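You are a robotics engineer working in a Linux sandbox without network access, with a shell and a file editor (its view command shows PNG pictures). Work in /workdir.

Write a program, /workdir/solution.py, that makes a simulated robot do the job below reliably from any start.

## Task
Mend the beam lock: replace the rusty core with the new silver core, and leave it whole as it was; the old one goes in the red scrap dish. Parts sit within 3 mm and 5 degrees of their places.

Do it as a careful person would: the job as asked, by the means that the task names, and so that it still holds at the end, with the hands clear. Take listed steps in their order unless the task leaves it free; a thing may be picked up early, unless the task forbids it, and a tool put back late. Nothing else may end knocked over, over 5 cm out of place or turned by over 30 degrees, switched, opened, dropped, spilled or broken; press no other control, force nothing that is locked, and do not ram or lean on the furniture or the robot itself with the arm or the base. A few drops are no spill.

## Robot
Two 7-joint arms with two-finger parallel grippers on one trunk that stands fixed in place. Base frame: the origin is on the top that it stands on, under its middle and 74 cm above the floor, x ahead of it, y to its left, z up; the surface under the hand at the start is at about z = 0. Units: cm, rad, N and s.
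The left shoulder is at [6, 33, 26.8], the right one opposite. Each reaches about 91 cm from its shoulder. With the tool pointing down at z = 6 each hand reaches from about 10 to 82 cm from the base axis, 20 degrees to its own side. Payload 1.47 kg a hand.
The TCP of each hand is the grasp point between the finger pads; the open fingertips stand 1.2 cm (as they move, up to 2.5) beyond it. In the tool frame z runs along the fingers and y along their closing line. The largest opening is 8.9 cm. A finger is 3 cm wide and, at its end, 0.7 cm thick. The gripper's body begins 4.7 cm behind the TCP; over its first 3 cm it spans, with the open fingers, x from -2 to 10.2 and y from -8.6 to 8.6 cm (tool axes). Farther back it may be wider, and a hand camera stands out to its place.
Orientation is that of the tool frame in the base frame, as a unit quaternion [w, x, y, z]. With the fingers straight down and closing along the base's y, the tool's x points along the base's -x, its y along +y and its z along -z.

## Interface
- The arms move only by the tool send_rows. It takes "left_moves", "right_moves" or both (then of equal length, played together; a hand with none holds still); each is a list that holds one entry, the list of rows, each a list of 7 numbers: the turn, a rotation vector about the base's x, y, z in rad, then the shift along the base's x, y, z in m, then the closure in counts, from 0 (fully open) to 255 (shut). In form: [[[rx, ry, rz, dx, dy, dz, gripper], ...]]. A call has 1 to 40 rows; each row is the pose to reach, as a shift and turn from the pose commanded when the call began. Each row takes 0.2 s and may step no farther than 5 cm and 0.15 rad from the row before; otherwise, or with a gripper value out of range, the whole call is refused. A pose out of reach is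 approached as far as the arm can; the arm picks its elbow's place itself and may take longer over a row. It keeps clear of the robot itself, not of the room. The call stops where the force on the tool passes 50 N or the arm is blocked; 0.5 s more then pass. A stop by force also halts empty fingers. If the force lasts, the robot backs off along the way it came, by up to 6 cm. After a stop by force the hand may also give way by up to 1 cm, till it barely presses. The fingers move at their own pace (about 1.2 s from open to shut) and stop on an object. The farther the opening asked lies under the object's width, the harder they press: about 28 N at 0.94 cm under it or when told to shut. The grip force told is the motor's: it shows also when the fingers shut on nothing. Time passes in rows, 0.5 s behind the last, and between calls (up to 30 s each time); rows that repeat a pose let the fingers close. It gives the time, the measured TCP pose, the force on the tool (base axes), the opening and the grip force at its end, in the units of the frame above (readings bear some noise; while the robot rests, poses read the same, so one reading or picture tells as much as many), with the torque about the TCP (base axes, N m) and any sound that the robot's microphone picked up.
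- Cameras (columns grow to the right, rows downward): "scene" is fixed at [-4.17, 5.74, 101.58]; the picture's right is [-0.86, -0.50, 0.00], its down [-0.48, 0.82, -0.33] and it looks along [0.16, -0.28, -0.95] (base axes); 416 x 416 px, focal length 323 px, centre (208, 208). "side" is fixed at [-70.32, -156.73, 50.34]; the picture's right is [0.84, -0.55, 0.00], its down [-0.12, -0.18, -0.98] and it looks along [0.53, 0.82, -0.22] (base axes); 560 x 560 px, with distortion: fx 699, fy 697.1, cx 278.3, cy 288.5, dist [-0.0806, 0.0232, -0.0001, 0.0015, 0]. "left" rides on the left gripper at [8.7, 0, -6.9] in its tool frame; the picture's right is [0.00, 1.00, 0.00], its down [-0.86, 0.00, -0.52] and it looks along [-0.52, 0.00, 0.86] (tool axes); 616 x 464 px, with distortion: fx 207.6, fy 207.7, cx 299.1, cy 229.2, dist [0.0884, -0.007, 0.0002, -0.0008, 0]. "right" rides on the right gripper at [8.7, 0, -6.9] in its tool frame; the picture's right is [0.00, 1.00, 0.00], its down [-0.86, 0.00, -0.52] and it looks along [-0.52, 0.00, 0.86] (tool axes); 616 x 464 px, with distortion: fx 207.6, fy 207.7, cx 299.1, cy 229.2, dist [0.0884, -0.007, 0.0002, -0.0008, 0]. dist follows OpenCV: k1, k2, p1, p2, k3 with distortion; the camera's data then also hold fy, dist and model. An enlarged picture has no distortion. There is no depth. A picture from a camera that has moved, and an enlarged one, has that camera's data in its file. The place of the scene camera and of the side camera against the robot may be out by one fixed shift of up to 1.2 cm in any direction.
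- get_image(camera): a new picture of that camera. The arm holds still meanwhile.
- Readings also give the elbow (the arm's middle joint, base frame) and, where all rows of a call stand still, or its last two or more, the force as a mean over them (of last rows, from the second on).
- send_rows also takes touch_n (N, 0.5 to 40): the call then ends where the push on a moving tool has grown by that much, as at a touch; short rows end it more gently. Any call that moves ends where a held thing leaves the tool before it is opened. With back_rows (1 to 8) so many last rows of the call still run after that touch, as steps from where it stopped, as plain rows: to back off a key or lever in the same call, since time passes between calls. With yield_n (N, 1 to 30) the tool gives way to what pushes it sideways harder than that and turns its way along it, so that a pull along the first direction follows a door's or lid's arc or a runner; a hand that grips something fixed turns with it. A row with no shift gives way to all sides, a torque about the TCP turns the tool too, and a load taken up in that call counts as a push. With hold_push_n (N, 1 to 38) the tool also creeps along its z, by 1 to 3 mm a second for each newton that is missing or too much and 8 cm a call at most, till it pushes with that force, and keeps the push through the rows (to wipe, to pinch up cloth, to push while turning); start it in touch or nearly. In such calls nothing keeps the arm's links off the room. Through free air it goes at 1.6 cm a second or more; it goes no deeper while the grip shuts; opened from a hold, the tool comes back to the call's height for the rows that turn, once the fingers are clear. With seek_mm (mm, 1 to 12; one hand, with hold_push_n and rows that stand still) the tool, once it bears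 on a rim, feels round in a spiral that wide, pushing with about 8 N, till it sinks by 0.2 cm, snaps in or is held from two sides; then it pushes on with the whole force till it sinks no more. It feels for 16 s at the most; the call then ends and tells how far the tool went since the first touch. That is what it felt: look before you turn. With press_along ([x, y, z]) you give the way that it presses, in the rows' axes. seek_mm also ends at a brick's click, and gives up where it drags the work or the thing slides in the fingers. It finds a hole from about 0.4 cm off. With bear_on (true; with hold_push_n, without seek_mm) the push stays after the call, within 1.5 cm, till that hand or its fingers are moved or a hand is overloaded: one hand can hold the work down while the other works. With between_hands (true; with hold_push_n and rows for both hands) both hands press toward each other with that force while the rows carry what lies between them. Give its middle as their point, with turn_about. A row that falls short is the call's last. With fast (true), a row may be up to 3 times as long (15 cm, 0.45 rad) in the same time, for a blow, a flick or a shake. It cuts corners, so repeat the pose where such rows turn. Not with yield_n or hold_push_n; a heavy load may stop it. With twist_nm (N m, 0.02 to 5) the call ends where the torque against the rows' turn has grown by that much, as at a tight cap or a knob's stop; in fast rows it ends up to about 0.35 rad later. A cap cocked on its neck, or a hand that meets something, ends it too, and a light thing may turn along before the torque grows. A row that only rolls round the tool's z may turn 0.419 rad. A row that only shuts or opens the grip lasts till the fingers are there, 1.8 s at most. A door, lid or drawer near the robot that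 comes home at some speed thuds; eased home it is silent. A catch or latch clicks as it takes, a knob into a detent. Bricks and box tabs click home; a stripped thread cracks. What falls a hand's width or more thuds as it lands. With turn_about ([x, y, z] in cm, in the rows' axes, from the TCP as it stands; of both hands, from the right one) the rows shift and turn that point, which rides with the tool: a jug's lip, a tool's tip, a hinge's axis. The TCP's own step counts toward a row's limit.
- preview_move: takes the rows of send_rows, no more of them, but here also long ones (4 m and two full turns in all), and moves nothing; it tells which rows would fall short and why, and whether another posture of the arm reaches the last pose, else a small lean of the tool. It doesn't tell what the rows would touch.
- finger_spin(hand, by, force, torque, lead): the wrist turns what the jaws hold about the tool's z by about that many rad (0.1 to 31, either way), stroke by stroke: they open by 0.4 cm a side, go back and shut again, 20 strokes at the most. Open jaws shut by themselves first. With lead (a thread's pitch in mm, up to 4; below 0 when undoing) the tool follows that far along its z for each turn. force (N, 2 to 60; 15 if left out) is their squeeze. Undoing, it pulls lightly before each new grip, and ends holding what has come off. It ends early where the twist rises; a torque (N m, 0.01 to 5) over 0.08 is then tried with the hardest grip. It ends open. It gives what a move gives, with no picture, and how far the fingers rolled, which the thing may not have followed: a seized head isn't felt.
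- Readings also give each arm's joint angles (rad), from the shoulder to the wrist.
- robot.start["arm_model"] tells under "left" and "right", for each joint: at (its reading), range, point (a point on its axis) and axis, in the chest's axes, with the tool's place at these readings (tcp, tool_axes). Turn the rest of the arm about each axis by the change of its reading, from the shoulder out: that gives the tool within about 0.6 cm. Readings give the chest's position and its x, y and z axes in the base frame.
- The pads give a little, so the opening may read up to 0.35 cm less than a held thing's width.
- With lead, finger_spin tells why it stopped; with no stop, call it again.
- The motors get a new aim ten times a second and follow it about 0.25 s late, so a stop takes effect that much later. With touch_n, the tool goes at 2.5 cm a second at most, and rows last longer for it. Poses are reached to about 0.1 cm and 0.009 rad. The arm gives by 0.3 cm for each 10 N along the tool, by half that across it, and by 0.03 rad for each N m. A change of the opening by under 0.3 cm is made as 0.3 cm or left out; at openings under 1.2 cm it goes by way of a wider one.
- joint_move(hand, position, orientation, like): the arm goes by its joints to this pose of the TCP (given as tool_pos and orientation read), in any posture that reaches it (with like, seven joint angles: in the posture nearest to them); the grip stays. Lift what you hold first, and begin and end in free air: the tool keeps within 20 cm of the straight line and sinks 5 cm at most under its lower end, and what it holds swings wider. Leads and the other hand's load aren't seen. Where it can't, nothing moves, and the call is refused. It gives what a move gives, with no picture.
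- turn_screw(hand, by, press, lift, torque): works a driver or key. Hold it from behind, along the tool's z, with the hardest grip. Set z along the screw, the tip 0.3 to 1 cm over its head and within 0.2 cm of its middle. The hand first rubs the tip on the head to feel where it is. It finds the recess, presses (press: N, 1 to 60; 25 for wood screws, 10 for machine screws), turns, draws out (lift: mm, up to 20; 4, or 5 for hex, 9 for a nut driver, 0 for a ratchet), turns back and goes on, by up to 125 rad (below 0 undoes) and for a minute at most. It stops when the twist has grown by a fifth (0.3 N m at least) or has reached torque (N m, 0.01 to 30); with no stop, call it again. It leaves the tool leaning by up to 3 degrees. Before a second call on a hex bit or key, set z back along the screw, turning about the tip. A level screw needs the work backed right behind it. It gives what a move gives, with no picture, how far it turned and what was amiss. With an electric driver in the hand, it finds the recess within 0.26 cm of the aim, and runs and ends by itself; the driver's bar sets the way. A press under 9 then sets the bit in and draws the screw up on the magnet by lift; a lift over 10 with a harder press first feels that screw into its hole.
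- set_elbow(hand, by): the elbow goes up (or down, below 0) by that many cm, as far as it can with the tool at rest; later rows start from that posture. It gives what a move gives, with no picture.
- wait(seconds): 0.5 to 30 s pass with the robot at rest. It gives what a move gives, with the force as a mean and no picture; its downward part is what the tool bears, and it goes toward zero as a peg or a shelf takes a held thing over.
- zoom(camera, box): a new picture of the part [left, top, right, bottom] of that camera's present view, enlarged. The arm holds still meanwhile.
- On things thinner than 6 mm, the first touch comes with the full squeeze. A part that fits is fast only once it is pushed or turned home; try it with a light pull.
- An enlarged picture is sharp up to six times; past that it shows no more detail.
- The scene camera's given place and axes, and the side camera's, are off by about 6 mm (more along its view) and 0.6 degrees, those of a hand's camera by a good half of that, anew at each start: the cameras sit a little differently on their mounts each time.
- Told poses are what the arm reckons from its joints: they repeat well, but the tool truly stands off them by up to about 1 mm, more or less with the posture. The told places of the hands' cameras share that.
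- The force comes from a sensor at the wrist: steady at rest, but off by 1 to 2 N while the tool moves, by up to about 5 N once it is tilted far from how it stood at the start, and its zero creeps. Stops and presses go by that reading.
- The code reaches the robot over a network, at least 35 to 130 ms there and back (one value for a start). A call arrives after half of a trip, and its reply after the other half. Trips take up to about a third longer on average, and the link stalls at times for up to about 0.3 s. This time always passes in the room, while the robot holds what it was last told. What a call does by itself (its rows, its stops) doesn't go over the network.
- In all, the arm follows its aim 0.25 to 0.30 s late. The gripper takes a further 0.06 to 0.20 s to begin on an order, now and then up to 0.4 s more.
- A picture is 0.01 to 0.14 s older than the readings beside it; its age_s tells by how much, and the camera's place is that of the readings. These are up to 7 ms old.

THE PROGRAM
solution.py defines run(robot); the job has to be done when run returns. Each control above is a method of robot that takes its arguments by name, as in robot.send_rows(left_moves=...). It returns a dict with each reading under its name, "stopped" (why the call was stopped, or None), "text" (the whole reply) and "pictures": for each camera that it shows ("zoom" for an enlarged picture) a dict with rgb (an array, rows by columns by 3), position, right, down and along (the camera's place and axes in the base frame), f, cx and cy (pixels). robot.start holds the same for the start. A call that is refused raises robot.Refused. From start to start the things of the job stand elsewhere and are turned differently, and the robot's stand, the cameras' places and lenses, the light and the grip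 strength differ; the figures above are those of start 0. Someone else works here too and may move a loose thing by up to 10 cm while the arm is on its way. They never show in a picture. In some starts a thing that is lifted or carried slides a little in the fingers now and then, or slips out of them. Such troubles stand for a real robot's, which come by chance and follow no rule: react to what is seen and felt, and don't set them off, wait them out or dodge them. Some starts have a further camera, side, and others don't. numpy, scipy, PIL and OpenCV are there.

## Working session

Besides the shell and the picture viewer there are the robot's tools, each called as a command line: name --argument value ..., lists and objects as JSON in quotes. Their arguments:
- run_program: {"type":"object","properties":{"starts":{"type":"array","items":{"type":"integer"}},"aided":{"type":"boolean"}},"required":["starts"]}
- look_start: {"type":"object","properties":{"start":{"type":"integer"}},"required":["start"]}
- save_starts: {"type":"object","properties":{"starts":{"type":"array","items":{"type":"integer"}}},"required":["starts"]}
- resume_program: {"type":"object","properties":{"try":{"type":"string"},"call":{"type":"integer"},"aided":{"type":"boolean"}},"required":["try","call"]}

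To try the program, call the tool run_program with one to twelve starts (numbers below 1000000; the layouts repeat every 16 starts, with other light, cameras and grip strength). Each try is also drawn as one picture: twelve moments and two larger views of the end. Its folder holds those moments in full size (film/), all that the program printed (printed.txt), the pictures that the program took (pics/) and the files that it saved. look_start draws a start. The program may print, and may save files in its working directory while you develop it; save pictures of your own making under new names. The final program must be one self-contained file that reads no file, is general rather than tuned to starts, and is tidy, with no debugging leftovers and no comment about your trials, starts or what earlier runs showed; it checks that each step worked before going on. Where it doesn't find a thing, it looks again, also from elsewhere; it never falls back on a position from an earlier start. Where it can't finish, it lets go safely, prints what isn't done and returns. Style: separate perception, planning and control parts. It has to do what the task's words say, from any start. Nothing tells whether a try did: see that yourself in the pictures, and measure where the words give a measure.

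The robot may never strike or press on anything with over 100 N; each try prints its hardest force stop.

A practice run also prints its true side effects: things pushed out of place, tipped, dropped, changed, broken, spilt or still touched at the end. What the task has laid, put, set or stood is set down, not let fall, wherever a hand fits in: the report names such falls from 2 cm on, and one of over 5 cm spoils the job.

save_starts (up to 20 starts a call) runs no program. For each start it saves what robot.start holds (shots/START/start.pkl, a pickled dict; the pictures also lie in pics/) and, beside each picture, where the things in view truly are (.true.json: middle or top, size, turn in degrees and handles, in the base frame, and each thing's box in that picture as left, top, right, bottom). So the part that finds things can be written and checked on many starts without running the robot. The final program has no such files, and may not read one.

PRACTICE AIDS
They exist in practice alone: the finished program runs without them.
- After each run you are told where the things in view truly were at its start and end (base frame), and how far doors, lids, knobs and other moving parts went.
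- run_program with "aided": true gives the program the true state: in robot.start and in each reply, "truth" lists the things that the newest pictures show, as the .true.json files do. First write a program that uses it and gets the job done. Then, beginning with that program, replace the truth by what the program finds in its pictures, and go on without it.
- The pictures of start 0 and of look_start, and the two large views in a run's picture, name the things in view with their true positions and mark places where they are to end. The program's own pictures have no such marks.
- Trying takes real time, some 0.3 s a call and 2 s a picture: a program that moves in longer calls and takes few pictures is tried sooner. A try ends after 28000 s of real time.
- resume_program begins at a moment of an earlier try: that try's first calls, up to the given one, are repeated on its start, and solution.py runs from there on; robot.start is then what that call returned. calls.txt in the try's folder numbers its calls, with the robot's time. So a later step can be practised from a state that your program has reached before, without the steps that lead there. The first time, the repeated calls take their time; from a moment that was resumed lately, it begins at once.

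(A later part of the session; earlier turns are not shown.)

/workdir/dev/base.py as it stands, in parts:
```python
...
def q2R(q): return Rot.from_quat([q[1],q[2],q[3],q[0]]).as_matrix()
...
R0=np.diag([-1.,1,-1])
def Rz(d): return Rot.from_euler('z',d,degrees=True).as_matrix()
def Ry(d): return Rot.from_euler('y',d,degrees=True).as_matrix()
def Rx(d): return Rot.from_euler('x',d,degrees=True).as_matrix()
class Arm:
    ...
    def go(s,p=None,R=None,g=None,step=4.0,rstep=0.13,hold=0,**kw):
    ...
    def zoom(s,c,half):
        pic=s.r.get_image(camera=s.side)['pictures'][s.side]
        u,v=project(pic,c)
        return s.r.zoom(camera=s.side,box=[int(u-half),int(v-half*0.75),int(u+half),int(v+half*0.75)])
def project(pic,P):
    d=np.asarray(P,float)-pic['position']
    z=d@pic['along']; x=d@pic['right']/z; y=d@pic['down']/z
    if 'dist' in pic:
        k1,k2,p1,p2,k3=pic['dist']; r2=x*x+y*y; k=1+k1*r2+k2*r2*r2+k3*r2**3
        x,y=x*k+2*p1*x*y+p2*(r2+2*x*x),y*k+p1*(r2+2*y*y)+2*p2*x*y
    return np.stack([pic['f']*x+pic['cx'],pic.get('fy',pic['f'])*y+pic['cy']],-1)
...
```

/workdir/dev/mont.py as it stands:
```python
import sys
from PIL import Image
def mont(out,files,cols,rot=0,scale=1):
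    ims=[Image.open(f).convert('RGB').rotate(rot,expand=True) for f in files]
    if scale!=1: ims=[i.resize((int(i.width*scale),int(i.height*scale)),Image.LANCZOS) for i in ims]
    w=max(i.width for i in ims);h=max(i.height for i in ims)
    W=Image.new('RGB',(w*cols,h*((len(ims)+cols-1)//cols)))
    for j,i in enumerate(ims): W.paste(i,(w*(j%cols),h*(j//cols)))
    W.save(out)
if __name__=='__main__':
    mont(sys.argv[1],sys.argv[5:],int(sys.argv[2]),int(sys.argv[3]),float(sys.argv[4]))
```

```bash
cd /workdir; cat $(ls -d runs/* | tail -1)/printed.txt
```

```text
right [23.3, -23.7, 10.5] 0.31 "right hand would fall short: row 2 (row 2: the arm would meet the robot's body; short by 10.9 cm and 0.0 rad; another posture of the arm reaches the last pose)"
dict_keys(['stopped', 'text', 'right hand would fall short', 'truth', 'pictures'])
yaw 0
right [23.3, -23.7, 10.5] 0.29 "right hand would fall short: row 2 (row 2: the arm would meet the robot's body; short by 10.9 cm and 0.0 rad; another posture of the arm reaches the last pose)"
left [23.3, -23.7, 10.5] 0.28 'left hand would fall short: row 1, 2 (row 1: the arm would meet the other arm; short by 3.5 cm and 0.0 rad; another posture of the arm reaches the last pose)'
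right [15, -55, 5] 0.1 'every row is in reach'
right [20.6, -33.5, 5] 0.3 "right hand would fall short: row 2 (row 2: the arm would meet the robot's body; short by 19.2 cm and 0.0 rad; no clear posture reaches the last pose from here; it does with the tool turned by [-0.367, 0.367, 0.0] rad about the base axes)"
left [18.7, 37.2, 5] 0.39 "left hand would fall short: row 2 (row 2: the arm would meet the robot's body; short by 20.4 cm and 0.0 rad; no clear posture reaches the last pose from here; it does with the tool turned by [-0.524, 0.0, 0.0] rad about the base axes)"
right [18.7, 37.2, 5] 0.4 'right hand would fall short: row 1, 2 (row 1: the arm would meet the other arm; short by 46.0 cm and 0.0 rad; no clear posture reaches the last pose from here)'
right [13.6, -2.7, 10.5] 0.33 "right hand would fall short: row 1, 2 (row 1: the arm would meet the robot's body; short by 8.2 cm and 0.0 rad; another posture of the arm reaches the last pose)"
left [13.6, -2.7, 10.5] 0.1 'every row is in reach'
left [17.6, 49.3, 5] 0.48 'left hand would fall short: row 2 (row 2: joint 2, 7 at its end (1 is at the shoulder); short by 4.9 cm and 0.0 rad; another posture of the arm reaches the last pose)'
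right [17.6, 49.3, 5] 0.44 'right hand would fall short: row 1, 2 (row 1: the arm would meet the other arm; short by 59.1 cm and 0.0 rad; no clear posture reaches the last pose from here)'
yaw 90
right [23.3, -23.7, 10.5] 0.37 'every row is in reach'
left [23.3, -23.7, 10.5] 0.34 'left hand would fall short: row 1, 2 (row 1: the arm would meet the other arm; short by 1.3 cm and 0.07 rad; another posture of the arm reaches the last pose)'
right [15, -55, 5] 0.1 'every row is in reach'
right [20.6, -33.5, 5] 0.38 "right hand would fall short: row 2 (row 2: the arm would meet the robot's body; short by 18.7 cm and 0.0 rad; no clear posture reaches the last pose from here; it does with the tool turned by [-0.192, 0.192, 0.0] rad about the base axes)"
left [18.7, 37.2, 5] 0.44 "left hand would fall short: row 2 (row 2: the arm would meet the robot's body; short by 19.8 cm and 0.0 rad; no clear posture reaches the last pose from here)"
right [18.7, 37.2, 5] 0.49 'right hand would fall short: row 1, 2 (row 1: the arm would meet the other arm; short by 46.6 cm and 0.82 rad; no clear posture reaches the last pose from here)'
right [13.6, -2.7, 10.5] 0.11 'every row is in reach'
left [13.6, -2.7, 10.5] 0.11 'every row is in reach'
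left [17.6, 49.3, 5] 0.11 'every row is in reach'
right [17.6, 49.3, 5] 0.49 'right hand would fall short: row 1, 2 (row 1: the arm would meet the other arm; short by 60.1 cm and 0.942 rad; no clear posture reaches the last pose from here)'
yaw -90
right [23.3, -23.7, 10.5] 0.31 'right hand would fall short: row 1, 2 (row 1: the arm would meet the other arm; short by 4.0 cm and 0.209 rad; another posture of the arm reaches the last pose)'
left [23.3, -23.7, 10.5] 0.34 'left hand would fall short: row 1, 2 (row 1: the arm would meet the other arm; short by 1.8 cm and 0.105 rad; another posture of the arm reaches the last pose)'
right [15, -55, 5] 0.46 "right hand would fall short: row 2 (row 2: the arm would meet the robot's body; short by 2.3 cm and 0.0 rad; another posture of the arm reaches the last pose)"
right [20.6, -33.5, 5] 0.37 "right hand would fall short: row 2 (row 2: the arm would meet the robot's body; short by 27.9 cm and 0.0 rad; no clear posture reaches the last pose from here; it does with the tool turned by [0.0, 0.262, 0.0] rad about the base axes)"
left [18.7, 37.2, 5] 0.36 "left hand would fall short: row 2 (row 2: the arm would meet the robot's body; short by 24.0 cm and 0.0 rad; no clear posture reaches the last pose from here)"
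right [18.7, 37.2, 5] 0.37 "right hand would fall short: row 1, 2 (row 1: the arm would meet the robot's body; short by 50.6 cm and 0.908 rad; no clear posture reaches the last pose from here)"
right [13.6, -2.7, 10.5] 0.33 "right hand would fall short: row 1, 2 (row 1: the arm would meet the robot's body; short by 16.8 cm and 0.506 rad; another posture of the arm reaches the last pose)"
left [13.6, -2.7, 10.5] 0.1 'every row is in reach'
left [17.6, 49.3, 5] 0.35 "left hand would fall short: row 1, 2 (row 1: the arm would meet the robot's body; short by 4.5 cm and 0.122 rad; another posture of the arm reaches the last pose)"
right [17.6, 49.3, 5] 0.41 "right hand would fall short: row 1, 2 (row 1: the arm would meet the robot's body; short by 61.5 cm and 0.96 rad; no clear posture reaches the last pose from here)"
yaw 179
right [23.3, -23.7, 10.5] 0.11 'every row is in reach'
left [23.3, -23.7, 10.5] 0.53 'left hand would fall short: row 2 (row 2: the arm would meet the other arm; short by 14.9 cm and 0.0 rad; another posture of the arm reaches the last pose)'
right [15, -55, 5] 0.11 'every row is in reach'
right [20.6, -33.5, 5] 0.57 'right hand would fall short: row 2 (row 2: joint 2, 4 at its end (1 is at the shoulder); short by 4.2 cm and 0.0 rad; another posture of the arm reaches the last pose)'
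left [18.7, 37.2, 5] 0.5 'left hand would fall short: row 2 (row 2: joint 2, 4 at its end (1 is at the shoulder); short by 5.7 cm and 0.0 rad; another posture of the arm reaches the last pose)'
right [18.7, 37.2, 5] 0.53 'right hand would fall short: row 1, 2 (row 1: the arm would meet the other arm; short by 45.1 cm and 1.588 rad; no clear posture reaches the last pose from here; it does with the tool turned by [0.192, 0.175, 0.0] rad about the base axes)'
right [13.6, -2.7, 10.5] 0.11 'every row is in reach'
left [13.6, -2.7, 10.5] 0.11 'every row is in reach'
left [17.6, 49.3, 5] 0.11 'every row is in reach'
right [17.6, 49.3, 5] 0.52 'right hand would fall short: row 1, 2 (row 1: the arm would meet the other arm; short by 57.9 cm and 1.798 rad; no clear posture reaches the last pose from here)'
```

```bash
cd /workdir; cat > dev/kin0.py <<'E'
import pickle,numpy as np
from scipy.spatial.transform import Rotation as Rot
np.set_printoptions(precision=3,suppress=True)
for i in (0,5):
  s=pickle.load(open(f'shots/{i}/start.pkl','rb'))
  for side in('left','right'):
    m=s['arm_model'][side]
    P=np.array(m['point']);A=np.array(m['axis']);A/=np.linalg.norm(A,axis=1)[:,None]
    R=np.eye(3);t=np.zeros(3)
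    print(side)
    for k in range(7):
        print(k,R@P[k]+t,R@A[k])
        Rk=Rot.from_rotvec(-A[k]*m['at'][k]).as_matrix()
        t=t+R@(P[k]-Rk@P[k]); R=R@Rk
    print(R@m['tcp']+t); print(R@np.array(m['tool_axes']).T)
E
python3 dev/kin0.py; python3 dev/mont.py dev/m.png 3 0 1 shots/{1,4,6,9,13,15}/pics/000_side.png
```

```text
left
0 [ 6. 33.  0.] [ 0.  0. -1.]
1 [ 6. 33.  0.] [0. 1. 0.]
2 [ 6.004 32.998 29.299] [-0. -0. -1.]
3 [11.257 33.    29.308] [-0.  1. -0.]
4 [ 3.51  32.996 63.556] [-0.  0. -1.]
5 [ 3.51  32.996 63.556] [-0.  1. -0.]
6 [-4.09  32.992 73.261] [ 0.  0. -1.]
[-4.09  32.983 88.241]
[[-1.  0. -0.]
 [-0. -1. -0.]
 [-0. -0.  1.]]
right
0 [  6. -33.   0.] [0. 0. 1.]
1 [  6. -33.   0.] [-0.  1.  0.]
2 [  5.998 -32.999  29.303] [-0. -0.  1.]
3 [ 11.25  -32.996  29.299] [0. 1. 0.]
4 [  3.494 -32.994  63.548] [-0.  0.  1.]
5 [  3.494 -32.994  63.548] [-0.  1. -0.]
6 [ -4.099 -32.999  73.246] [-0. -0.  1.]
[ -4.099 -32.997  88.226]
[[-1.  0. -0.]
 [-0. -1. -0.]
 [-0. -0.  1.]]
left
0 [ 6. 33.  0.] [ 0.  0. -1.]
1 [ 6. 33.  0.] [-0.  1.  0.]
2 [ 5.997 33.001 29.3  ] [-0. -0. -1.]
3 [11.255 33.006 29.305] [-0.  1. -0.]
4 [ 3.504 33.007 63.553] [-0. -0. -1.]
5 [ 3.504 33.007 63.553] [-0.  1. -0.]
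6 [-4.091 33.002 73.262] [-0. -0. -1.]
[-4.087 33.001 88.242]
[[-1.  0.  0.]
 [-0. -1.  0.]
 [ 0.  0.  1.]]
right
0 [  6. -33.   0.] [0. 0. 1.]
1 [  6. -33.   0.] [-0.  1.  0.]
2 [  6.001 -33.001  29.304] [-0. -0.  1.]
3 [ 11.247 -32.999  29.299] [-0.  1.  0.]
4 [  3.493 -33.     63.553] [-0.  0.  1.]
5 [  3.493 -33.     63.553] [-0.  1.  0.]
6 [ -4.106 -32.995  73.254] [-0. -0.  1.]
[ -4.106 -32.989  88.234]
[[-1. -0. -0.]
 [ 0. -1. -0.]
 [-0. -0.  1.]]
```

View /workdir/dev/m.png

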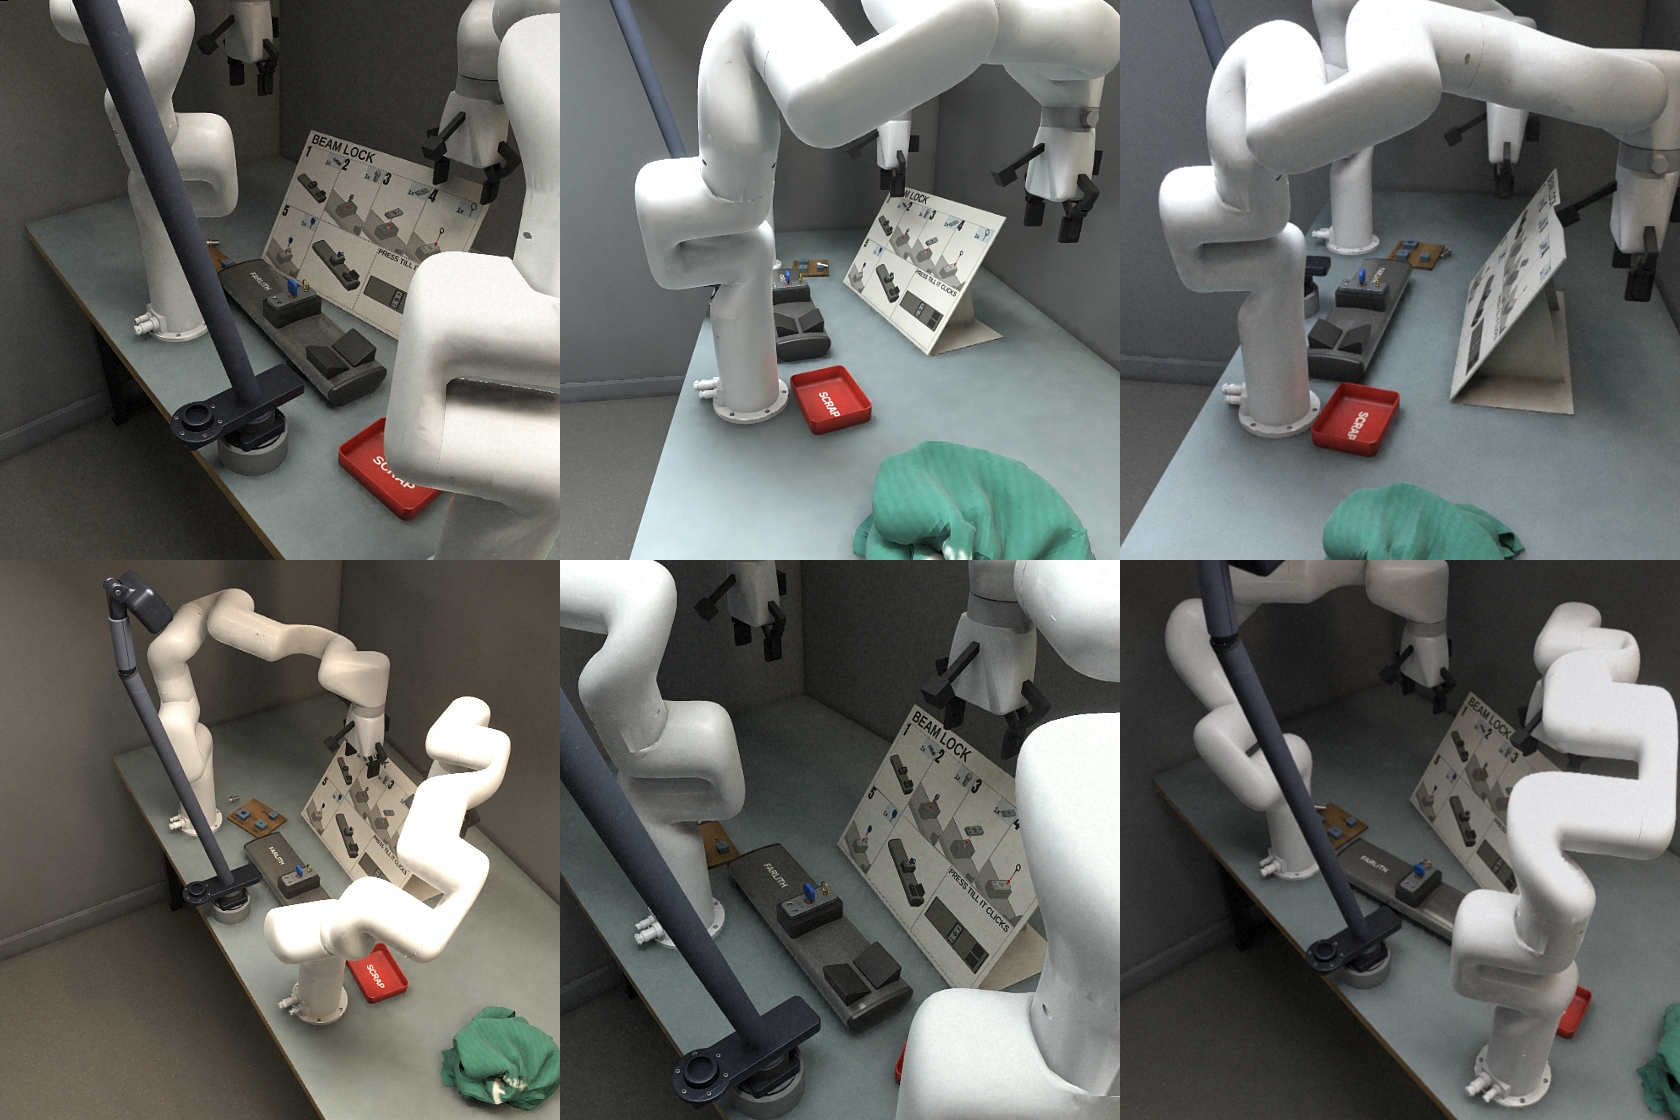

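```bash
cd /workdir; cat >> dev/base.py <<'E'
LOG=[]
def snap(robot,A,tag,c=None,half=None):
    o=robot.get_image(camera=A.side)
    rec=dict(tag=tag,side=A.side,o={k:v for k,v in o.items() if k not in('text',)})
    if c is not None:
        u,v=project(o['pictures'][A.side],c)
        z=robot.zoom(camera=A.side,box=[int(u-half),int(v-half*0.753),int(u+half),int(v+half*0.753)])
        rec['zoom']=z['pictures']['zoom']
    LOG.append(rec); pickle.dump(LOG,open('log.pkl','wb'))
    return o
def settle(A,p,R,n=2):
    for i in range(n):
        o=A.last
        A.p=np.array(o[A.side+'_tool_pos'],float); A.R=q2R(o[A.side+'_orientation'])
        A.go(p,R,hold=1)
def tr(o,*names):
    for t in o['truth']:
        if t['name'] in names: print('   truth',t['name'],t['centre'],t['yaw'],t['tilt'])
E
cat > dev/e3.py <<'E'
def run(robot):
    A=Arm(robot,'right'); L=Arm(robot,'left')
    A.go([25,-70,36],Rz(-30)@R0)
    L.go([33,20,30]); L.go([33,20,5])
    for g in(0,60,120,160,190,210,230,245,255):
        L.go([33,20,4],g=g,hold=5)
        snap(robot,L,f'g{g}',np.array([33,20,2.5]),110)
        o=L.go([33,20,0.5],step=0.3,touch_n=3)
        print(o['text'] if g==0 else '')
        o=robot.wait(seconds=0.5); print('   rest',o['left_tool_pos'],o['left_force'])
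        L.go(L.p+[0,0,2])
    L.go([28,10,25],g=190)
    L.go([23.3,-23.7,22],Rz(-94+180)@R0)
    print(L.last['text'])
    for z in(18,15):
        L.go([23.3,-23.7,z]); snap(robot,L,'lock',[23.3,-23.7,9],70)
E
cat dev/base.py dev/e3.py > solution.py
```

```text
(no output)
```

run_program --starts '[0]' --aided true

```text
start 0: the program ran to its end; ended at 67 s after 65 calls; force stops 0; side effects: none; picture: runs/004_start0/film.png
truly, at the start (base frame, cm): carrier beam middle [23.3, -23.7, 4.2], turned -94.0 degrees; new silver core middle [19.4, 15.7, 0.9], turned 140.0 degrees; retaining plate middle [23.3, -23.7, 8.1], turned -94.0 degrees; ring pin middle [26.1, -23.9, 8.5], turned -94.0 degrees; blue key middle [23.3, -23.7, 8.8], turned -94.0 degrees; rusty core middle [23.3, -23.7, 6.9], turned -94.0 degrees; scrap dish top [15.0, -55.0, 0.4], turned -97.0 degrees; beam lock leaflet middle [45.4, -29.0, 13.3], turned -102.0 degrees; core stand middle [19.2, 6.6, 1.2], turned -100.0 degrees; red scrap dish middle [15.0, -55.0, 1.5], turned -97.0 degrees
truly, at the end (base frame, cm): carrier beam middle [23.3, -23.7, 4.2], turned -94.0 degrees; new silver core middle [19.4, 15.7, 0.9], turned 140.0 degrees; retaining plate middle [23.3, -23.7, 8.1], turned -94.0 degrees; ring pin middle [26.1, -23.9, 8.5], turned -94.0 degrees; blue key middle [23.3, -23.7, 8.8], turned -94.0 degrees; rusty core middle [23.3, -23.7, 6.9], turned -94.0 degrees; scrap dish top [15.0, -55.0, 0.4], turned -97.0 degrees; beam lock leaflet middle [45.4, -29.0, 13.3], turned -102.0 degrees; core stand middle [19.2, 6.6, 1.2], turned -100.0 degrees; red scrap dish middle [15.0, -55.0, 1.5], turned -97.0 degrees; green t-shirt middle [31.3, -84.7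, 4.1], its own corners (two of the hem, then the upper outer ends) [[44.4, -84.8, 0.3], [29.7, -87.1, 0.2], [40.9, -74.2, 0.1], [39.8, -91.4, 0.1]], the middle of its top edge [18.2, -82.1, 0.8], 13% lying open
truly, parts that move: brown carton left bottom flap turns from 90 (shut) to 0 (open) degrees: 0 at the start, 0 to 0 on the way, 0 at the end; brown carton front bottom flap turns from 90 (shut) to 0 (open) degrees: 0 at the start, 0 to 0 on the way, 0 at the end
 2.52] [-0.2, 0.2, 0.6]
left go [32.89 20.08  4.52] -> [32.92, 20.07, 4.56] F [0.1, 0.2, -0.5] M [-0.03, 0.01, 0.0] w 0.79 0.1 stop None t 48.4
left go [33. 20.  4.] -> [33.01, 19.89, 3.96] F [0.0, 0.0, 0.1] M [0.01, -0.01, 0.0] w 0.4 0.0 stop None t 50.2
left go [33.  20.   0.5] -> [33.02, 19.94, 2.49] F [-0.2, 0.1, 0.6] M [-0.02, 0.01, 0.01] w 0.4 0.1 stop stopped in row 7 (left hand): the force on the tool changed by as much as was asked; the commanded pose now lies on the row's line, as far along as the tool got t 52.5

   rest [33.02, 19.94, 2.49] [-0.2, -0.1, 0.1]
left go [33.02 19.94  4.49] -> [33.07, 19.99, 4.46] F [-0.2, 0.3, -0.2] M [-0.04, -0.03, 0.01] w 0.4 0.1 stop None t 54.4
left go [33. 20.  4.] -> [33.03, 20.0, 4.04] F [0.1, 0.0, -0.1] M [-0.01, 0.01, 0.0] w 0.0 22.9 stop None t 56.2
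left go [33.  20.   0.5] -> [33.04, 20.03, 2.44] F [0.3, -0.4, 0.4] M [0.04, 0.01, 0.0] w 0.0 23.1 stop stopped in row 7 (left hand): the force on the tool changed by as much as was asked; the commanded pose now lies on the row's line, as far along as the tool got t 58.4

   rest [33.03, 20.03, 2.44] [0.1, -0.3, 0.2]
left go [33.04 20.03  4.44] -> [33.03, 20.03, 4.44] F [0.2, 0.1, 0.4] M [-0.02, 0.02, -0.01] w 0.0 22.2 stop None t 60.2
left go [28. 10. 25.] -> [27.94, 10.04, 24.99] F [-0.4, -0.2, 0.2] M [0.03, -0.06, -0.01] w 2.28 0.0 stop None t 62.0
left go [ 23.3 -23.7  22. ] -> [23.35, -23.74, 21.95] F [0.0, -0.2, 0.3] M [0.04, -0.03, 0.0] w 2.28 0.0 stop None t 64.9
t: 64.9
left_tool_pos: [23.35, -23.74, 21.95]
left_orientation: [0.0, -0.683, 0.73, 0.001]
left_force: [0.0, -0.2, 0.3]
left_moment: [0.04, -0.03, 0.0]
left_grip_width: 2.28
left_grip_force: 0.0
left_joint angles: [0.916, 0.468, 0.461, 1.491, -0.211, 1.236, -0.234]
left_elbow: [14.7, 17.8, 50.79]
right_tool_pos: [25.07, -69.96, 36.04]
right_orientation: [-0.002, 0.259, 0.966, -0.002]
right_force: [-0.2, 0.2, 0.1]
right_moment: [-0.03, -0.03, 0.0]
right_grip_width: 8.88
right_grip_force: 0.0
right_joint angles: [-1.401, -0.216, 0.271, 1.883, 0.054, 1.466, 2.522]
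right_elbow: [7.09, -31.4, 56.47]
left joints allow a turn about the tool's z of: [0.175, -1.92]
chest position: [0.01, 0.01, 26.8]
chest axes: [[1.0, 0.0, 0.0], [0.0, 1.0, 0.0], [0.0, 0.0, 1.0]]
left go [ 23.3 -23.7  18. ] -> [23.28, -23.72, 17.99] F [0.0, -0.1, 0.1] M [0.01, -0.01, -0.01] w 2.28 0.0 stop None t 65.8
left go [ 23.3 -23.7  15. ] -> [23.27, -23.69, 15.01] F [0.0, 0.0, 0.1] M [0.0, -0.01, 0.0] w 2.28 0.0 stop None t 66.9
```

```bash
cd /workdir; D=$(ls -d runs/* | tail -1); ls $D; cat $D/printed.txt
```

```text
calls.txt
film
film.png
log.pkl
pics
printed.txt
solution.py
right go [ 25. -70.  36.] -> [25.09, -69.95, 36.03] F [-0.3, 0.1, 0.1] M [-0.01, -0.04, 0.0] w 8.88 0.1 stop None t 2.9
left go [33. 20. 30.] -> [32.96, 20.05, 30.01] F [0.0, 0.0, -0.1] M [0.0, 0.0, 0.0] w 8.88 0.0 stop None t 4.9
left go [33. 20.  5.] -> [33.02, 20.05, 4.99] F [0.4, -0.1, 0.1] M [0.0, 0.04, 0.0] w 8.88 0.0 stop None t 6.9
left go [33. 20.  4.] -> [32.96, 19.99, 3.94] F [-0.1, 0.2, 0.0] M [-0.04, -0.02, 0.0] w 8.88 0.1 stop None t 8.7
left go [33.  20.   0.5] -> [33.02, 19.97, 1.24] F [0.4, -0.1, 0.5] M [0.0, 0.01, -0.01] w 8.88 0.0 stop stopped in row 11 (left hand): the force on the tool changed by as much as was asked; the commanded pose now lies on the row's line, as far along as the tool got t 11.6
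t: 11.6
left_tool_pos: [33.02, 19.97, 1.24]
left_orientation: [0.0, 0.0, 1.0, 0.0]
left_force: [0.4, -0.1, 0.5]
left_moment: [0.0, 0.01, -0.01]
left_grip_width: 8.88
left_grip_force: 0.0
left_joint angles: [0.539, -0.021, -0.093, 2.855, -0.007, 0.307, -2.688]
left_elbow: [10.21, 31.01, 56.18]
right_tool_pos: [25.08, -69.96, 36.03]
right_orientation: [-0.001, 0.259, 0.966, -0.002]
right_force: [-0.1, 0.1, 0.0]
right_moment: [-0.02, -0.02, 0.0]
right_grip_width: 8.88
right_grip_force: 0.1
right_joint angles: [-1.401, -0.216, 0.271, 1.881, 0.054, 1.468, 2.522]
right_elbow: [7.19, -31.42, 56.5]
left joints allow a turn about the tool's z of: [0.349, -5.76]
chest position: [0.01, 0.01, 26.8]
chest axes: [[1.0, 0.0, 0.0], [0.0, 1.0, 0.0], [0.0, 0.0, 1.0]]
stopped in row 11 (left hand): the force on the tool changed by as much as was asked; the commanded pose now lies on the row's line, as far along as the tool got
   rest [33.0, 19.98, 1.24] [0.2, 0.0, 0.1]
left go [33.02 19.97  3.24] -> [32.94, 20.02, 3.23] F [0.1, 0.1, -0.1] M [0.0, 0.0, -0.01] w 8.88 0.0 stop None t 13.4
left go [33. 20.  4.] -> [32.95, 20.09, 3.94] F [0.2, 0.0, 0.1] M [-0.01, 0.02, 0.0] w 6.79 0.1 stop None t 15.2
left go [33.  20.   0.5] -> [33.01, 20.05, 1.93] F [0.1, 0.1, 1.2] M [-0.03, 0.01, 0.0] w 6.79 0.1 stop stopped in row 9 (left hand): the force on the tool changed by as much as was asked; the commanded pose now lies on the row's line, as far along as the tool got t 17.7

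   rest [33.01, 20.05, 1.93] [0.0, -0.1, 0.9]
left go [33.01 20.05  3.93] -> [32.92, 20.11, 3.85] F [0.1, 0.4, -0.2] M [-0.05, 0.01, 0.0] w 6.79 0.0 stop None t 19.5
left go [33. 20.  4.] -> [32.98, 20.02, 3.97] F [0.1, 0.1, 0.0] M [-0.02, 0.01, -0.01] w 4.68 0.0 stop None t 21.7
left go [33.  20.   0.5] -> [32.95, 19.97, 2.34] F [0.2, -0.2, 0.6] M [0.01, 0.04, 0.01] w 4.68 0.1 stop stopped in row 8 (left hand): the force on the tool changed by as much as was asked; the commanded pose now lies on the row's line, as far along as the tool got t 23.9

   rest [32.94, 19.98, 2.34] [0.4, -0.1, 0.3]
left go [32.95 19.97  4.34] -> [32.93, 20.02, 4.32] F [0.5, 0.2, -0.2] M [-0.03, 0.07, 0.0] w 4.68 0.1 stop None t 25.7
left go [33. 20.  4.] -> [33.03, 20.04, 3.98] F [0.4, 0.2, 0.2] M [-0.03, 0.06, 0.0] w 3.29 0.0 stop None t 27.5
left go [33.  20.   0.5] -> [33.02, 20.0, 2.48] F [0.3, 0.1, 0.9] M [-0.03, 0.05, 0.0] w 3.29 0.1 stop stopped in row 7 (left hand): the force on the tool changed by as much as was asked; the commanded pose now lies on the row's line, as far along as the tool got t 29.6

   rest [33.02, 20.0, 2.48] [0.1, 0.0, 0.5]
left go [33.02 20.    4.48] -> [32.96, 20.03, 4.53] F [0.1, -0.1, 0.0] M [0.02, 0.02, 0.0] w 3.29 0.0 stop None t 31.4
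left go [33. 20.  4.] -> [33.0, 20.02, 3.99] F [0.2, 0.4, 0.2] M [-0.06, 0.02, 0.0] w 2.28 0.1 stop None t 33.2
left go [33.  20.   0.5] -> [33.01, 20.05, 2.55] F [-0.5, 0.0, 1.0] M [0.0, 0.02, 0.01] w 2.28 0.0 stop stopped in row 7 (left hand): the force on the tool changed by as much as was asked; the commanded pose now lies on the row's line, as far along as the tool got t 35.3

   rest [33.01, 20.06, 2.55] [-0.4, 0.3, 0.8]
left go [33.01 20.05  4.55] -> [32.96, 20.03, 4.51] F [0.2, 0.5, 0.3] M [-0.08, 0.03, 0.0] w 2.28 0.1 stop None t 37.1
left go [33. 20.  4.] -> [32.98, 20.01, 3.99] F [0.3, 0.3, 0.2] M [-0.04, 0.04, 0.0] w 1.6 0.1 stop None t 38.9
left go [33.  20.   0.5] -> [33.04, 19.94, 2.54] F [0.1, 0.0, 0.7] M [0.01, 0.01, 0.0] w 1.6 0.1 stop stopped in row 7 (left hand): the force on the tool changed by as much as was asked; the commanded pose now lies on the row's line, as far along as the tool got t 40.9

   rest [33.04, 19.95, 2.54] [0.0, 0.0, 0.3]
left go [33.04 19.94  4.54] -> [32.99, 20.01, 4.53] F [0.3, 0.2, 0.2] M [-0.03, 0.04, -0.01] w 1.6 0.0 stop None t 42.8
left go [33. 20.  4.] -> [32.89, 20.02, 3.98] F [0.1, 0.2, 0.2] M [-0.03, 0.02, 0.01] w 0.79 0.2 stop None t 44.5
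left go [33.  20.   0.5] -> [32.89, 20.08, 2.52] F [-0.4, 0.1, 1.0] M [0.01, 0.04, 0.0] w 0.79 0.1 stop stopped in row 7 (left hand): the force on the tool changed by as much as was asked; the commanded pose now lies on the row's line, as far along as the tool got t 46.6

   rest [32.9, 20.08, 2.52] [-0.2, 0.2, 0.6]
left go [32.89 20.08  4.52] -> [32.92, 20.07, 4.56] F [0.1, 0.2, -0.5] M [-0.03, 0.01, 0.0] w 0.79 0.1 stop None t 48.4
left go [33. 20.  4.] -> [33.01, 19.89, 3.96] F [0.0, 0.0, 0.1] M [0.01, -0.01, 0.0] w 0.4 0.0 stop None t 50.2
left go [33.  20.   0.5] -> [33.02, 19.94, 2.49] F [-0.2, 0.1, 0.6] M [-0.02, 0.01, 0.01] w 0.4 0.1 stop stopped in row 7 (left hand): the force on the tool changed by as much as was asked; the commanded pose now lies on the row's line, as far along as the tool got t 52.5

   rest [33.02, 19.94, 2.49] [-0.2, -0.1, 0.1]
left go [33.02 19.94  4.49] -> [33.07, 19.99, 4.46] F [-0.2, 0.3, -0.2] M [-0.04, -0.03, 0.01] w 0.4 0.1 stop None t 54.4
left go [33. 20.  4.] -> [33.03, 20.0, 4.04] F [0.1, 0.0, -0.1] M [-0.01, 0.01, 0.0] w 0.0 22.9 stop None t 56.2
left go [33.  20.   0.5] -> [33.04, 20.03, 2.44] F [0.3, -0.4, 0.4] M [0.04, 0.01, 0.0] w 0.0 23.1 stop stopped in row 7 (left hand): the force on the tool changed by as much as was asked; the commanded pose now lies on the row's line, as far along as the tool got t 58.4

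   rest [33.03, 20.03, 2.44] [0.1, -0.3, 0.2]
left go [33.04 20.03  4.44] -> [33.03, 20.03, 4.44] F [0.2, 0.1, 0.4] M [-0.02, 0.02, -0.01] w 0.0 22.2 stop None t 60.2
left go [28. 10. 25.] -> [27.94, 10.04, 24.99] F [-0.4, -0.2, 0.2] M [0.03, -0.06, -0.01] w 2.28 0.0 stop None t 62.0
left go [ 23.3 -23.7  22. ] -> [23.35, -23.74, 21.95] F [0.0, -0.2, 0.3] M [0.04, -0.03, 0.0] w 2.28 0.0 stop None t 64.9
t: 64.9
left_tool_pos: [23.35, -23.74, 21.95]
left_orientation: [0.0, -0.683, 0.73, 0.001]
left_force: [0.0, -0.2, 0.3]
left_moment: [0.04, -0.03, 0.0]
left_grip_width: 2.28
left_grip_force: 0.0
left_joint angles: [0.916, 0.468, 0.461, 1.491, -0.211, 1.236, -0.234]
left_elbow: [14.7, 17.8, 50.79]
right_tool_pos: [25.07, -69.96, 36.04]
right_orientation: [-0.002, 0.259, 0.966, -0.002]
right_force: [-0.2, 0.2, 0.1]
right_moment: [-0.03, -0.03, 0.0]
right_grip_width: 8.88
right_grip_force: 0.0
right_joint angles: [-1.401, -0.216, 0.271, 1.883, 0.054, 1.466, 2.522]
right_elbow: [7.09, -31.4, 56.47]
left joints allow a turn about the tool's z of: [0.175, -1.92]
chest position: [0.01, 0.01, 26.8]
chest axes: [[1.0, 0.0, 0.0], [0.0, 1.0, 0.0], [0.0, 0.0, 1.0]]
left go [ 23.3 -23.7  18. ] -> [23.28, -23.72, 17.99] F [0.0, -0.1, 0.1] M [0.01, -0.01, -0.01] w 2.28 0.0 stop None t 65.8
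left go [ 23.3 -23.7  15. ] -> [23.27, -23.69, 15.01] F [0.0, 0.0, 0.1] M [0.0, -0.01, 0.0] w 2.28 0.0 stop None t 66.9
```

```bash
cd /workdir; cat > dev/showlog.py <<'E'
import sys,pickle,numpy as np,cv2
def show(path,sel,cols=3,out='dev/m.png',full=False,rot=True,scale=1):
    L=pickle.load(open(path,'rb'))
    ims=[]
    for i in sel if sel else range(len(L)):
        r=L[i]; 
        im=(r['zoom'] if 'zoom' in r and not full else r['o']['pictures'][r['side']])['rgb']
        im=np.ascontiguousarray(im[::-1,::-1] if rot else im)
        c=np.zeros((464,616,3),np.uint8); h,w=min(464,im.shape[0]),min(616,im.shape[1]); c[:h,:w]=im[:h,:w]
        cv2.putText(c,f"{i} {r['tag']}",(5,20),0,0.6,(255,255,0),2); ims.append(c)
    while len(ims)%cols: ims.append(np.zeros_like(ims[0]))
    W=np.vstack([np.hstack(ims[k:k+cols]) for k in range(0,len(ims),cols)])
    if scale!=1: W=cv2.resize(W,None,fx=scale,fy=scale,interpolation=cv2.INTER_AREA)
    cv2.imwrite(out,W[...,::-1])
if __name__=='__main__':
    show(sys.argv[1],[int(a) for a in sys.argv[2:]])
E
python3 dev/showlog.py runs/004_start0/log.pkl 2 4 5 8 9 10
```

```text
(no output)
```

View /workdir/dev/m.png

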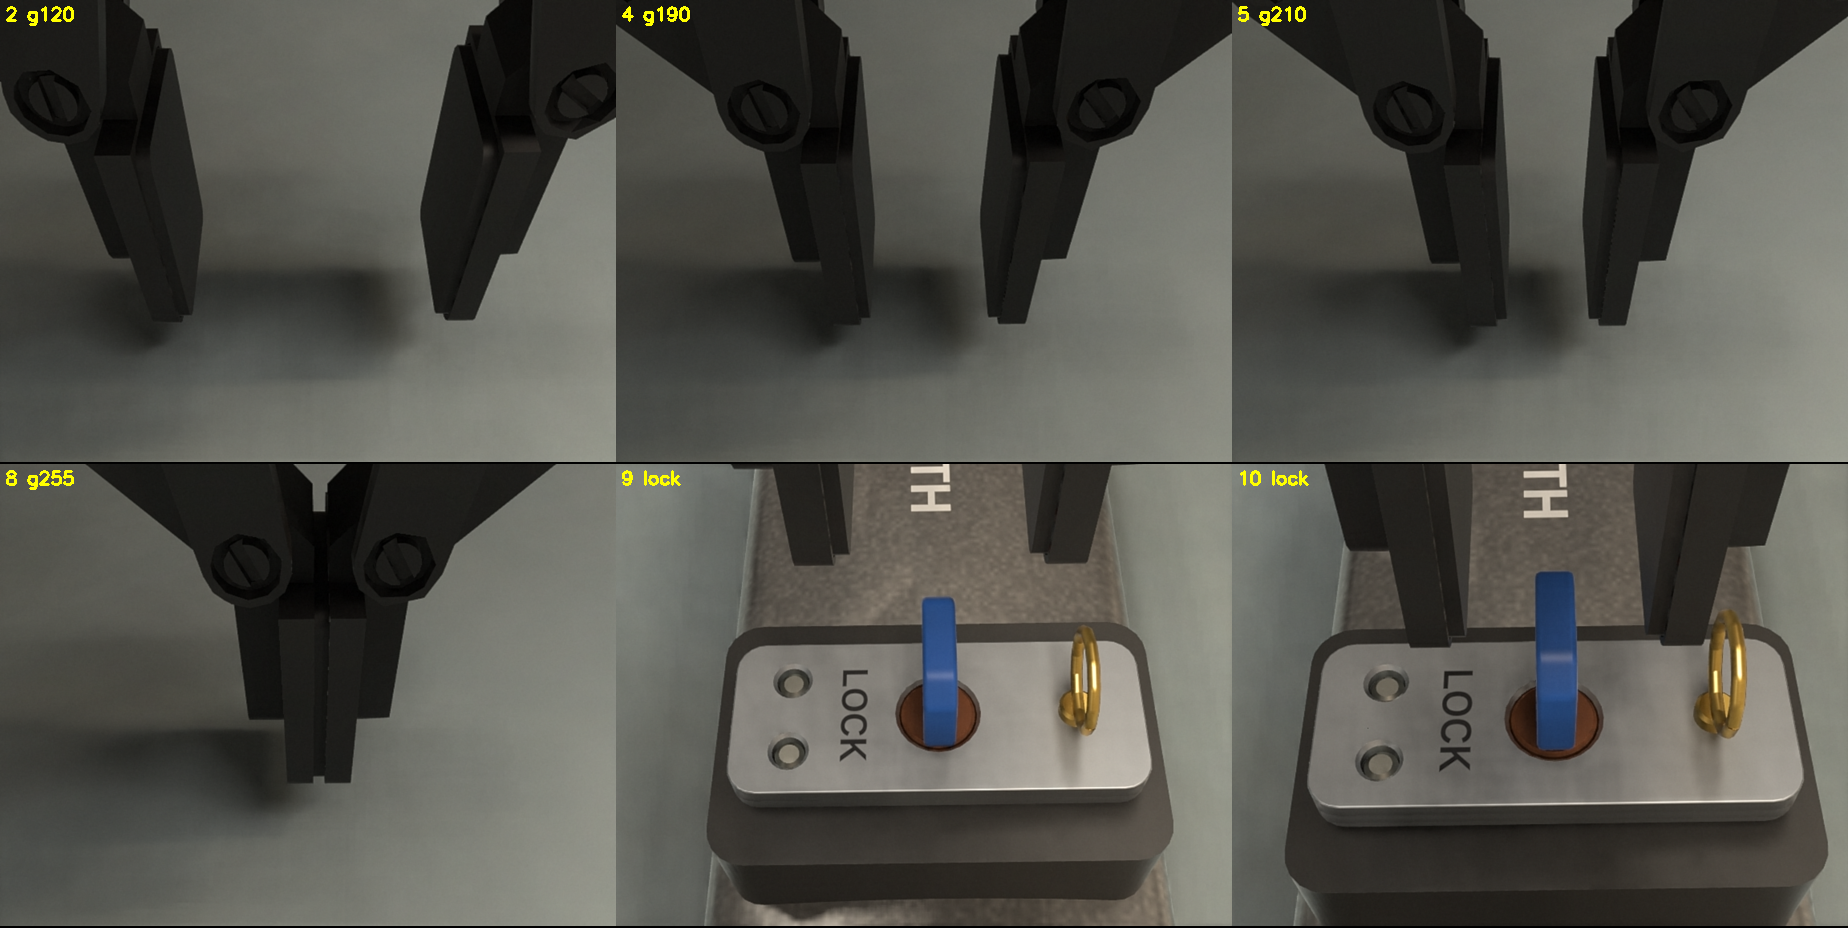

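```bash
cd /workdir; cat > dev/util.py <<'E'
import json,pickle,numpy as np,cv2,sys
sys.path.insert(0,'/workdir/dev')
from base import *
np.set_printoptions(precision=3,suppress=True,linewidth=160)
def loadpic(stem):
    p=json.load(open(stem+'.json'))
    for k in('position','right','down','along','dist'):
        if k in p: p[k]=np.array(p[k],float)
    p['rgb']=cv2.imread(stem+'.png')[...,::-1].copy(); return p
def ray(p,u,v):
    return p['along']+(u-p['cx'])/p['f']*p['right']+(v-p['cy'])/p['f']*p['down']
def onz(p,u,v,z):
    d=ray(p,u,v); return p['position']+d*(z-p['position'][2])/d[2]
E
python3 - <<'E'
import sys; sys.path.insert(0,'dev')
from util import *
p=loadpic('runs/002_start0/pics/030_zoom'); print(p['rgb'].shape,p['f'])
H,W=p['rgb'].shape[:2]
def f(u,v,z):
    P=onz(p,W-1-u,H-1-(v-464),z); return Rz(100)@(P-[19.2,6.6,0])
for n,u,v,z in [('c1',163,540,1),('c2',523,590,1),('c3',45,862,1),('pin',440,617,2.3),('key',433,783,2.3),('core',190,743,2.3),
 ('pb',406,586,2.3),('pb',474,594,2.3),('pb',405,643,2.3),('pb',473,653,2.3),('kb',370,730,2.3),('kb',497,747,2.3),('kb',363,825,2.3),('kb',496,845,2.3),('cb',148,680,2.3),('cb',258,696,2.3),('cb',115,797,2.3),('cb',239,819,2.3),
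 ('ks',417,774,2.3),('ks',451,794,2.3),('ch',165,743,2.3),('ch',215,743,2.3),('ph',432,617,2.3),('ph',448,617,2.3)]:
    print(n,f(u,v,z))
E
```

```text
(462, 616, 3) 545.7
c1 [-5.999  4.92   1.   ]
c2 [6.631 5.016 1.   ]
c3 [-5.966 -5.662  1.   ]
pin [3.622 2.694 2.3  ]
key [ 3.615 -2.23   2.3  ]
core [-2.784 -2.32   2.3  ]
pb [2.538 3.624 2.3  ]
pb [4.63  3.697 2.3  ]
pb [2.641 1.636 2.3  ]
pb [4.608 1.657 2.3  ]
kb [ 1.889 -1.135  2.3  ]
kb [ 5.244 -1.005  2.3  ]
kb [ 1.958 -3.541  2.3  ]
kb [ 5.177 -3.429  2.3  ]
cb [-4.432 -0.796  2.3  ]
cb [-1.274 -0.719  2.3  ]
cb [-4.283 -3.977  2.3  ]
cb [-1.082 -3.939  2.3  ]
ks [ 3.199 -2.076  2.3  ]
ks [ 4.075 -2.423  2.3  ]
ch [-3.438 -2.436  2.3  ]
ch [-2.13  -2.204  2.3  ]
ph [3.384 2.652 2.3  ]
ph [3.86  2.736 2.3  ]
```

```bash
cd /workdir; cat > dev/e4.py <<'E'
def fingers(robot,A):
    for g in(0,128,200):
        o=A.go(g=g,hold=7); w=o[A.side+'_grip_width']
        R=q2R(o[A.side+'_orientation']); p=np.array(o[A.side+'_tool_pos'])
        if g<200:
            for s in(-1,1): snap(robot,A,f'fin{g}',p+R@[0.3,s*(w/2+0.2),0.3],65)
        else: snap(robot,A,f'fin{g}',p+R@[0.3,0,0.6],65)
def run(robot):
    A=Arm(robot,'right'); L=Arm(robot,'left')
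    A.go([25,-70,36],Rz(-30)@R0); A.go([33,-58,36],R0); A.go([33,-58,14],R0)
    fingers(robot,A)
    A.go([33,-58,36],R0); A.go([25,-70,36],Rz(-30)@R0)
    L.go([33,20,30]); L.go([33,20,14])
    fingers(robot,L)
    L.go([23,6.6,10],g=0)
    c=np.array([19.2,6.6,2])
    for yaw in(0,45,90,135,180,225):
        L.go([19.2,6.6,10],Rz(yaw)@R0,hold=2); snap(robot,L,f'stand{yaw}',c,125)
    L.go([22,6.6,9],Rz(180)@R0);
    L.go([22,6.6,9],Ry(-20)@Rz(180)@R0,hold=2); snap(robot,L,'standt',c,150)
    L.go([19.2,6.6,9],Rx(25)@Rz(180)@R0,hold=2); snap(robot,L,'standt',c,150)
    L.go([19.2,6.6,9],Ry(25)@Rz(180)@R0,hold=2); snap(robot,L,'standt',c,150)
    L.go([23,3,22],Rz(180)@R0)
    L.go([23.3,-23.7,22])
    c=np.array([23.3,-23.7,8.5])
    for yaw in(180,135,90,45,0):
        L.go([23.3,-23.7,15],Rz(yaw)@R0,hold=2); snap(robot,L,f'lock{yaw}',c,75)
E
cat dev/base.py dev/e4.py > solution.py
```

```text
(no output)
```

run_program --starts '[0]' --aided true

```text
start 0: the program ran to its end; ended at 68 s after 79 calls; force stops 0; side effects: none; picture: runs/005_start0/film.png
truly, at the start (base frame, cm): carrier beam middle [23.3, -23.7, 4.2], turned -94.0 degrees; new silver core middle [19.4, 15.7, 0.9], turned 140.0 degrees; retaining plate middle [23.3, -23.7, 8.1], turned -94.0 degrees; ring pin middle [26.1, -23.9, 8.5], turned -94.0 degrees; blue key middle [23.3, -23.7, 8.8], turned -94.0 degrees; rusty core middle [23.3, -23.7, 6.9], turned -94.0 degrees; scrap dish top [15.0, -55.0, 0.4], turned -97.0 degrees; beam lock leaflet middle [45.4, -29.0, 13.3], turned -102.0 degrees; core stand middle [19.2, 6.6, 1.2], turned -100.0 degrees; red scrap dish middle [15.0, -55.0, 1.5], turned -97.0 degrees
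truly, at the end (base frame, cm): carrier beam middle [23.3, -23.7, 4.2], turned -94.0 degrees; new silver core middle [19.4, 15.7, 0.9], turned 140.0 degrees; retaining plate middle [23.3, -23.7, 8.1], turned -94.0 degrees; ring pin middle [26.1, -23.9, 8.5], turned -94.0 degrees; blue key middle [23.3, -23.7, 8.8], turned -94.0 degrees; rusty core middle [23.3, -23.7, 6.9], turned -94.0 degrees; scrap dish top [15.0, -55.0, 0.4], turned -97.0 degrees; beam lock leaflet middle [45.4, -29.0, 13.3], turned -102.0 degrees; core stand middle [19.2, 6.6, 1.2], turned -100.0 degrees; red scrap dish middle [15.0, -55.0, 1.5], turned -97.0 degrees; green t-shirt middle [31.3, -84.7, 4.1], its own corners (two of the hem, then the upper outer ends) [[44.4, -84.8, 0.3], [29.7, -87.1, 0.2], [40.9, -74.2, 0.1], [39.8, -91.4, 0.1]], the middle of its top edge [18.2, -82.1, 0.8], 13% lying open
truly, parts that move: brown carton left bottom flap turns from 90 (shut) to 0 (open) degrees: 0 at the start, 0 to 0 on the way, 0 at the end; brown carton front bottom flap turns from 90 (shut) to 0 (open) degrees: 0 at the start, 0 to 0 on the way, 0 at the end
8.88 0.1 stop None t 23.2
left go [33. 20. 14.] -> [33.0, 20.06, 14.01] F [0.5, 0.2, 0.0] M [-0.03, 0.07, 0.01] w 8.88 0.1 stop None t 25.3
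left go [33. 20. 14.] -> [33.0, 20.06, 14.0] F [0.4, 0.4, 0.0] M [-0.07, 0.05, 0.01] w 4.39 0.0 stop None t 28.5
left go [33. 20. 14.] -> [33.0, 20.06, 14.0] F [0.2, 0.3, 0.1] M [-0.06, 0.03, -0.01] w 1.92 0.0 stop None t 31.6
left go [23.   6.6 10. ] -> [22.89, 6.58, 9.94] F [0.2, 0.2, 0.0] M [-0.02, 0.03, -0.01] w 8.83 0.1 stop None t 33.4
left go [19.2  6.6 10. ] -> [19.17, 6.63, 9.95] F [0.0, 0.0, 0.1] M [0.01, 0.0, -0.01] w 8.83 0.1 stop None t 34.6
left go [19.2  6.6 10. ] -> [19.19, 6.61, 9.98] F [0.1, 0.3, 0.3] M [-0.04, 0.03, 0.0] w 8.83 0.2 stop None t 37.1
left go [19.2  6.6 10. ] -> [19.22, 6.61, 10.04] F [-0.2, 0.1, 0.2] M [-0.01, -0.02, 0.0] w 8.83 0.1 stop None t 39.6
left go [19.2  6.6 10. ] -> [19.17, 6.62, 9.94] F [0.0, 0.1, 0.2] M [-0.02, -0.01, 0.0] w 8.83 0.0 stop None t 42.1
left go [19.2  6.6 10. ] -> [19.19, 6.57, 9.95] F [0.2, 0.2, 0.0] M [-0.02, 0.03, 0.0] w 8.83 0.0 stop None t 44.6
left go [19.2  6.6 10. ] -> [19.21, 6.57, 9.99] F [-0.1, 0.4, 0.1] M [-0.07, -0.01, 0.0] w 8.83 0.0 stop None t 47.1
left go [22.   6.6  9. ] -> [22.01, 6.61, 8.94] F [0.1, 0.0, 0.3] M [-0.01, 0.02, 0.0] w 8.83 0.1 stop None t 49.2
left go [22.   6.6  9. ] -> [22.0, 6.65, 8.99] F [0.5, 0.4, -0.7] M [-0.06, 0.03, -0.03] w 8.83 0.1 stop None t 50.8
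left go [19.2  6.6  9. ] -> [19.16, 6.59, 8.99] F [0.1, 1.0, 0.0] M [-0.12, 0.0, 0.01] w 8.83 0.0 stop None t 52.9
left go [19.2  6.6  9. ] -> [19.18, 6.63, 8.99] F [-0.4, -0.1, 0.6] M [0.01, -0.07, 0.01] w 8.83 0.1 stop None t 55.0
left go [23.  3. 22.] -> [22.93, 2.98, 22.06] F [0.1, -0.1, -0.1] M [0.01, 0.01, -0.01] w 8.83 0.0 stop None t 56.6
left go [ 23.3 -23.7  22. ] -> [23.31, -23.65, 22.02] F [0.2, 0.0, 0.1] M [-0.01, 0.02, 0.0] w 8.83 0.1 stop None t 58.6
left go [ 23.3 -23.7  15. ] -> [23.31, -23.68, 15.0] F [-0.3, 0.3, -0.2] M [-0.04, -0.04, 0.01] w 8.83 0.1 stop None t 60.0
left go [ 23.3 -23.7  15. ] -> [23.29, -23.67, 15.03] F [-0.1, 0.0, 0.3] M [0.01, -0.01, -0.01] w 8.83 0.0 stop None t 62.5
left go [ 23.3 -23.7  15. ] -> [23.27, -23.71, 14.98] F [-0.1, 0.0, -0.2] M [-0.01, -0.02, 0.0] w 8.83 0.0 stop None t 65.0
left go [ 23.3 -23.7  15. ] -> [23.26, -23.71, 14.98] F [-0.2, -0.1, 0.1] M [0.02, -0.04, 0.0] w 8.83 0.1 stop None t 66.5
left go [ 23.3 -23.7  15. ] -> [23.27, -23.71, 14.97] F [-0.2, -0.1, 0.2] M [0.02, -0.04, 0.0] w 8.83 0.0 stop None t 67.4
```

```bash
cd /workdir; D=$(ls -d runs/* | tail -1); python3 dev/showlog.py $D/log.pkl 5 7 9 10 13 16 17 19 21
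```

```text
(no output)
```

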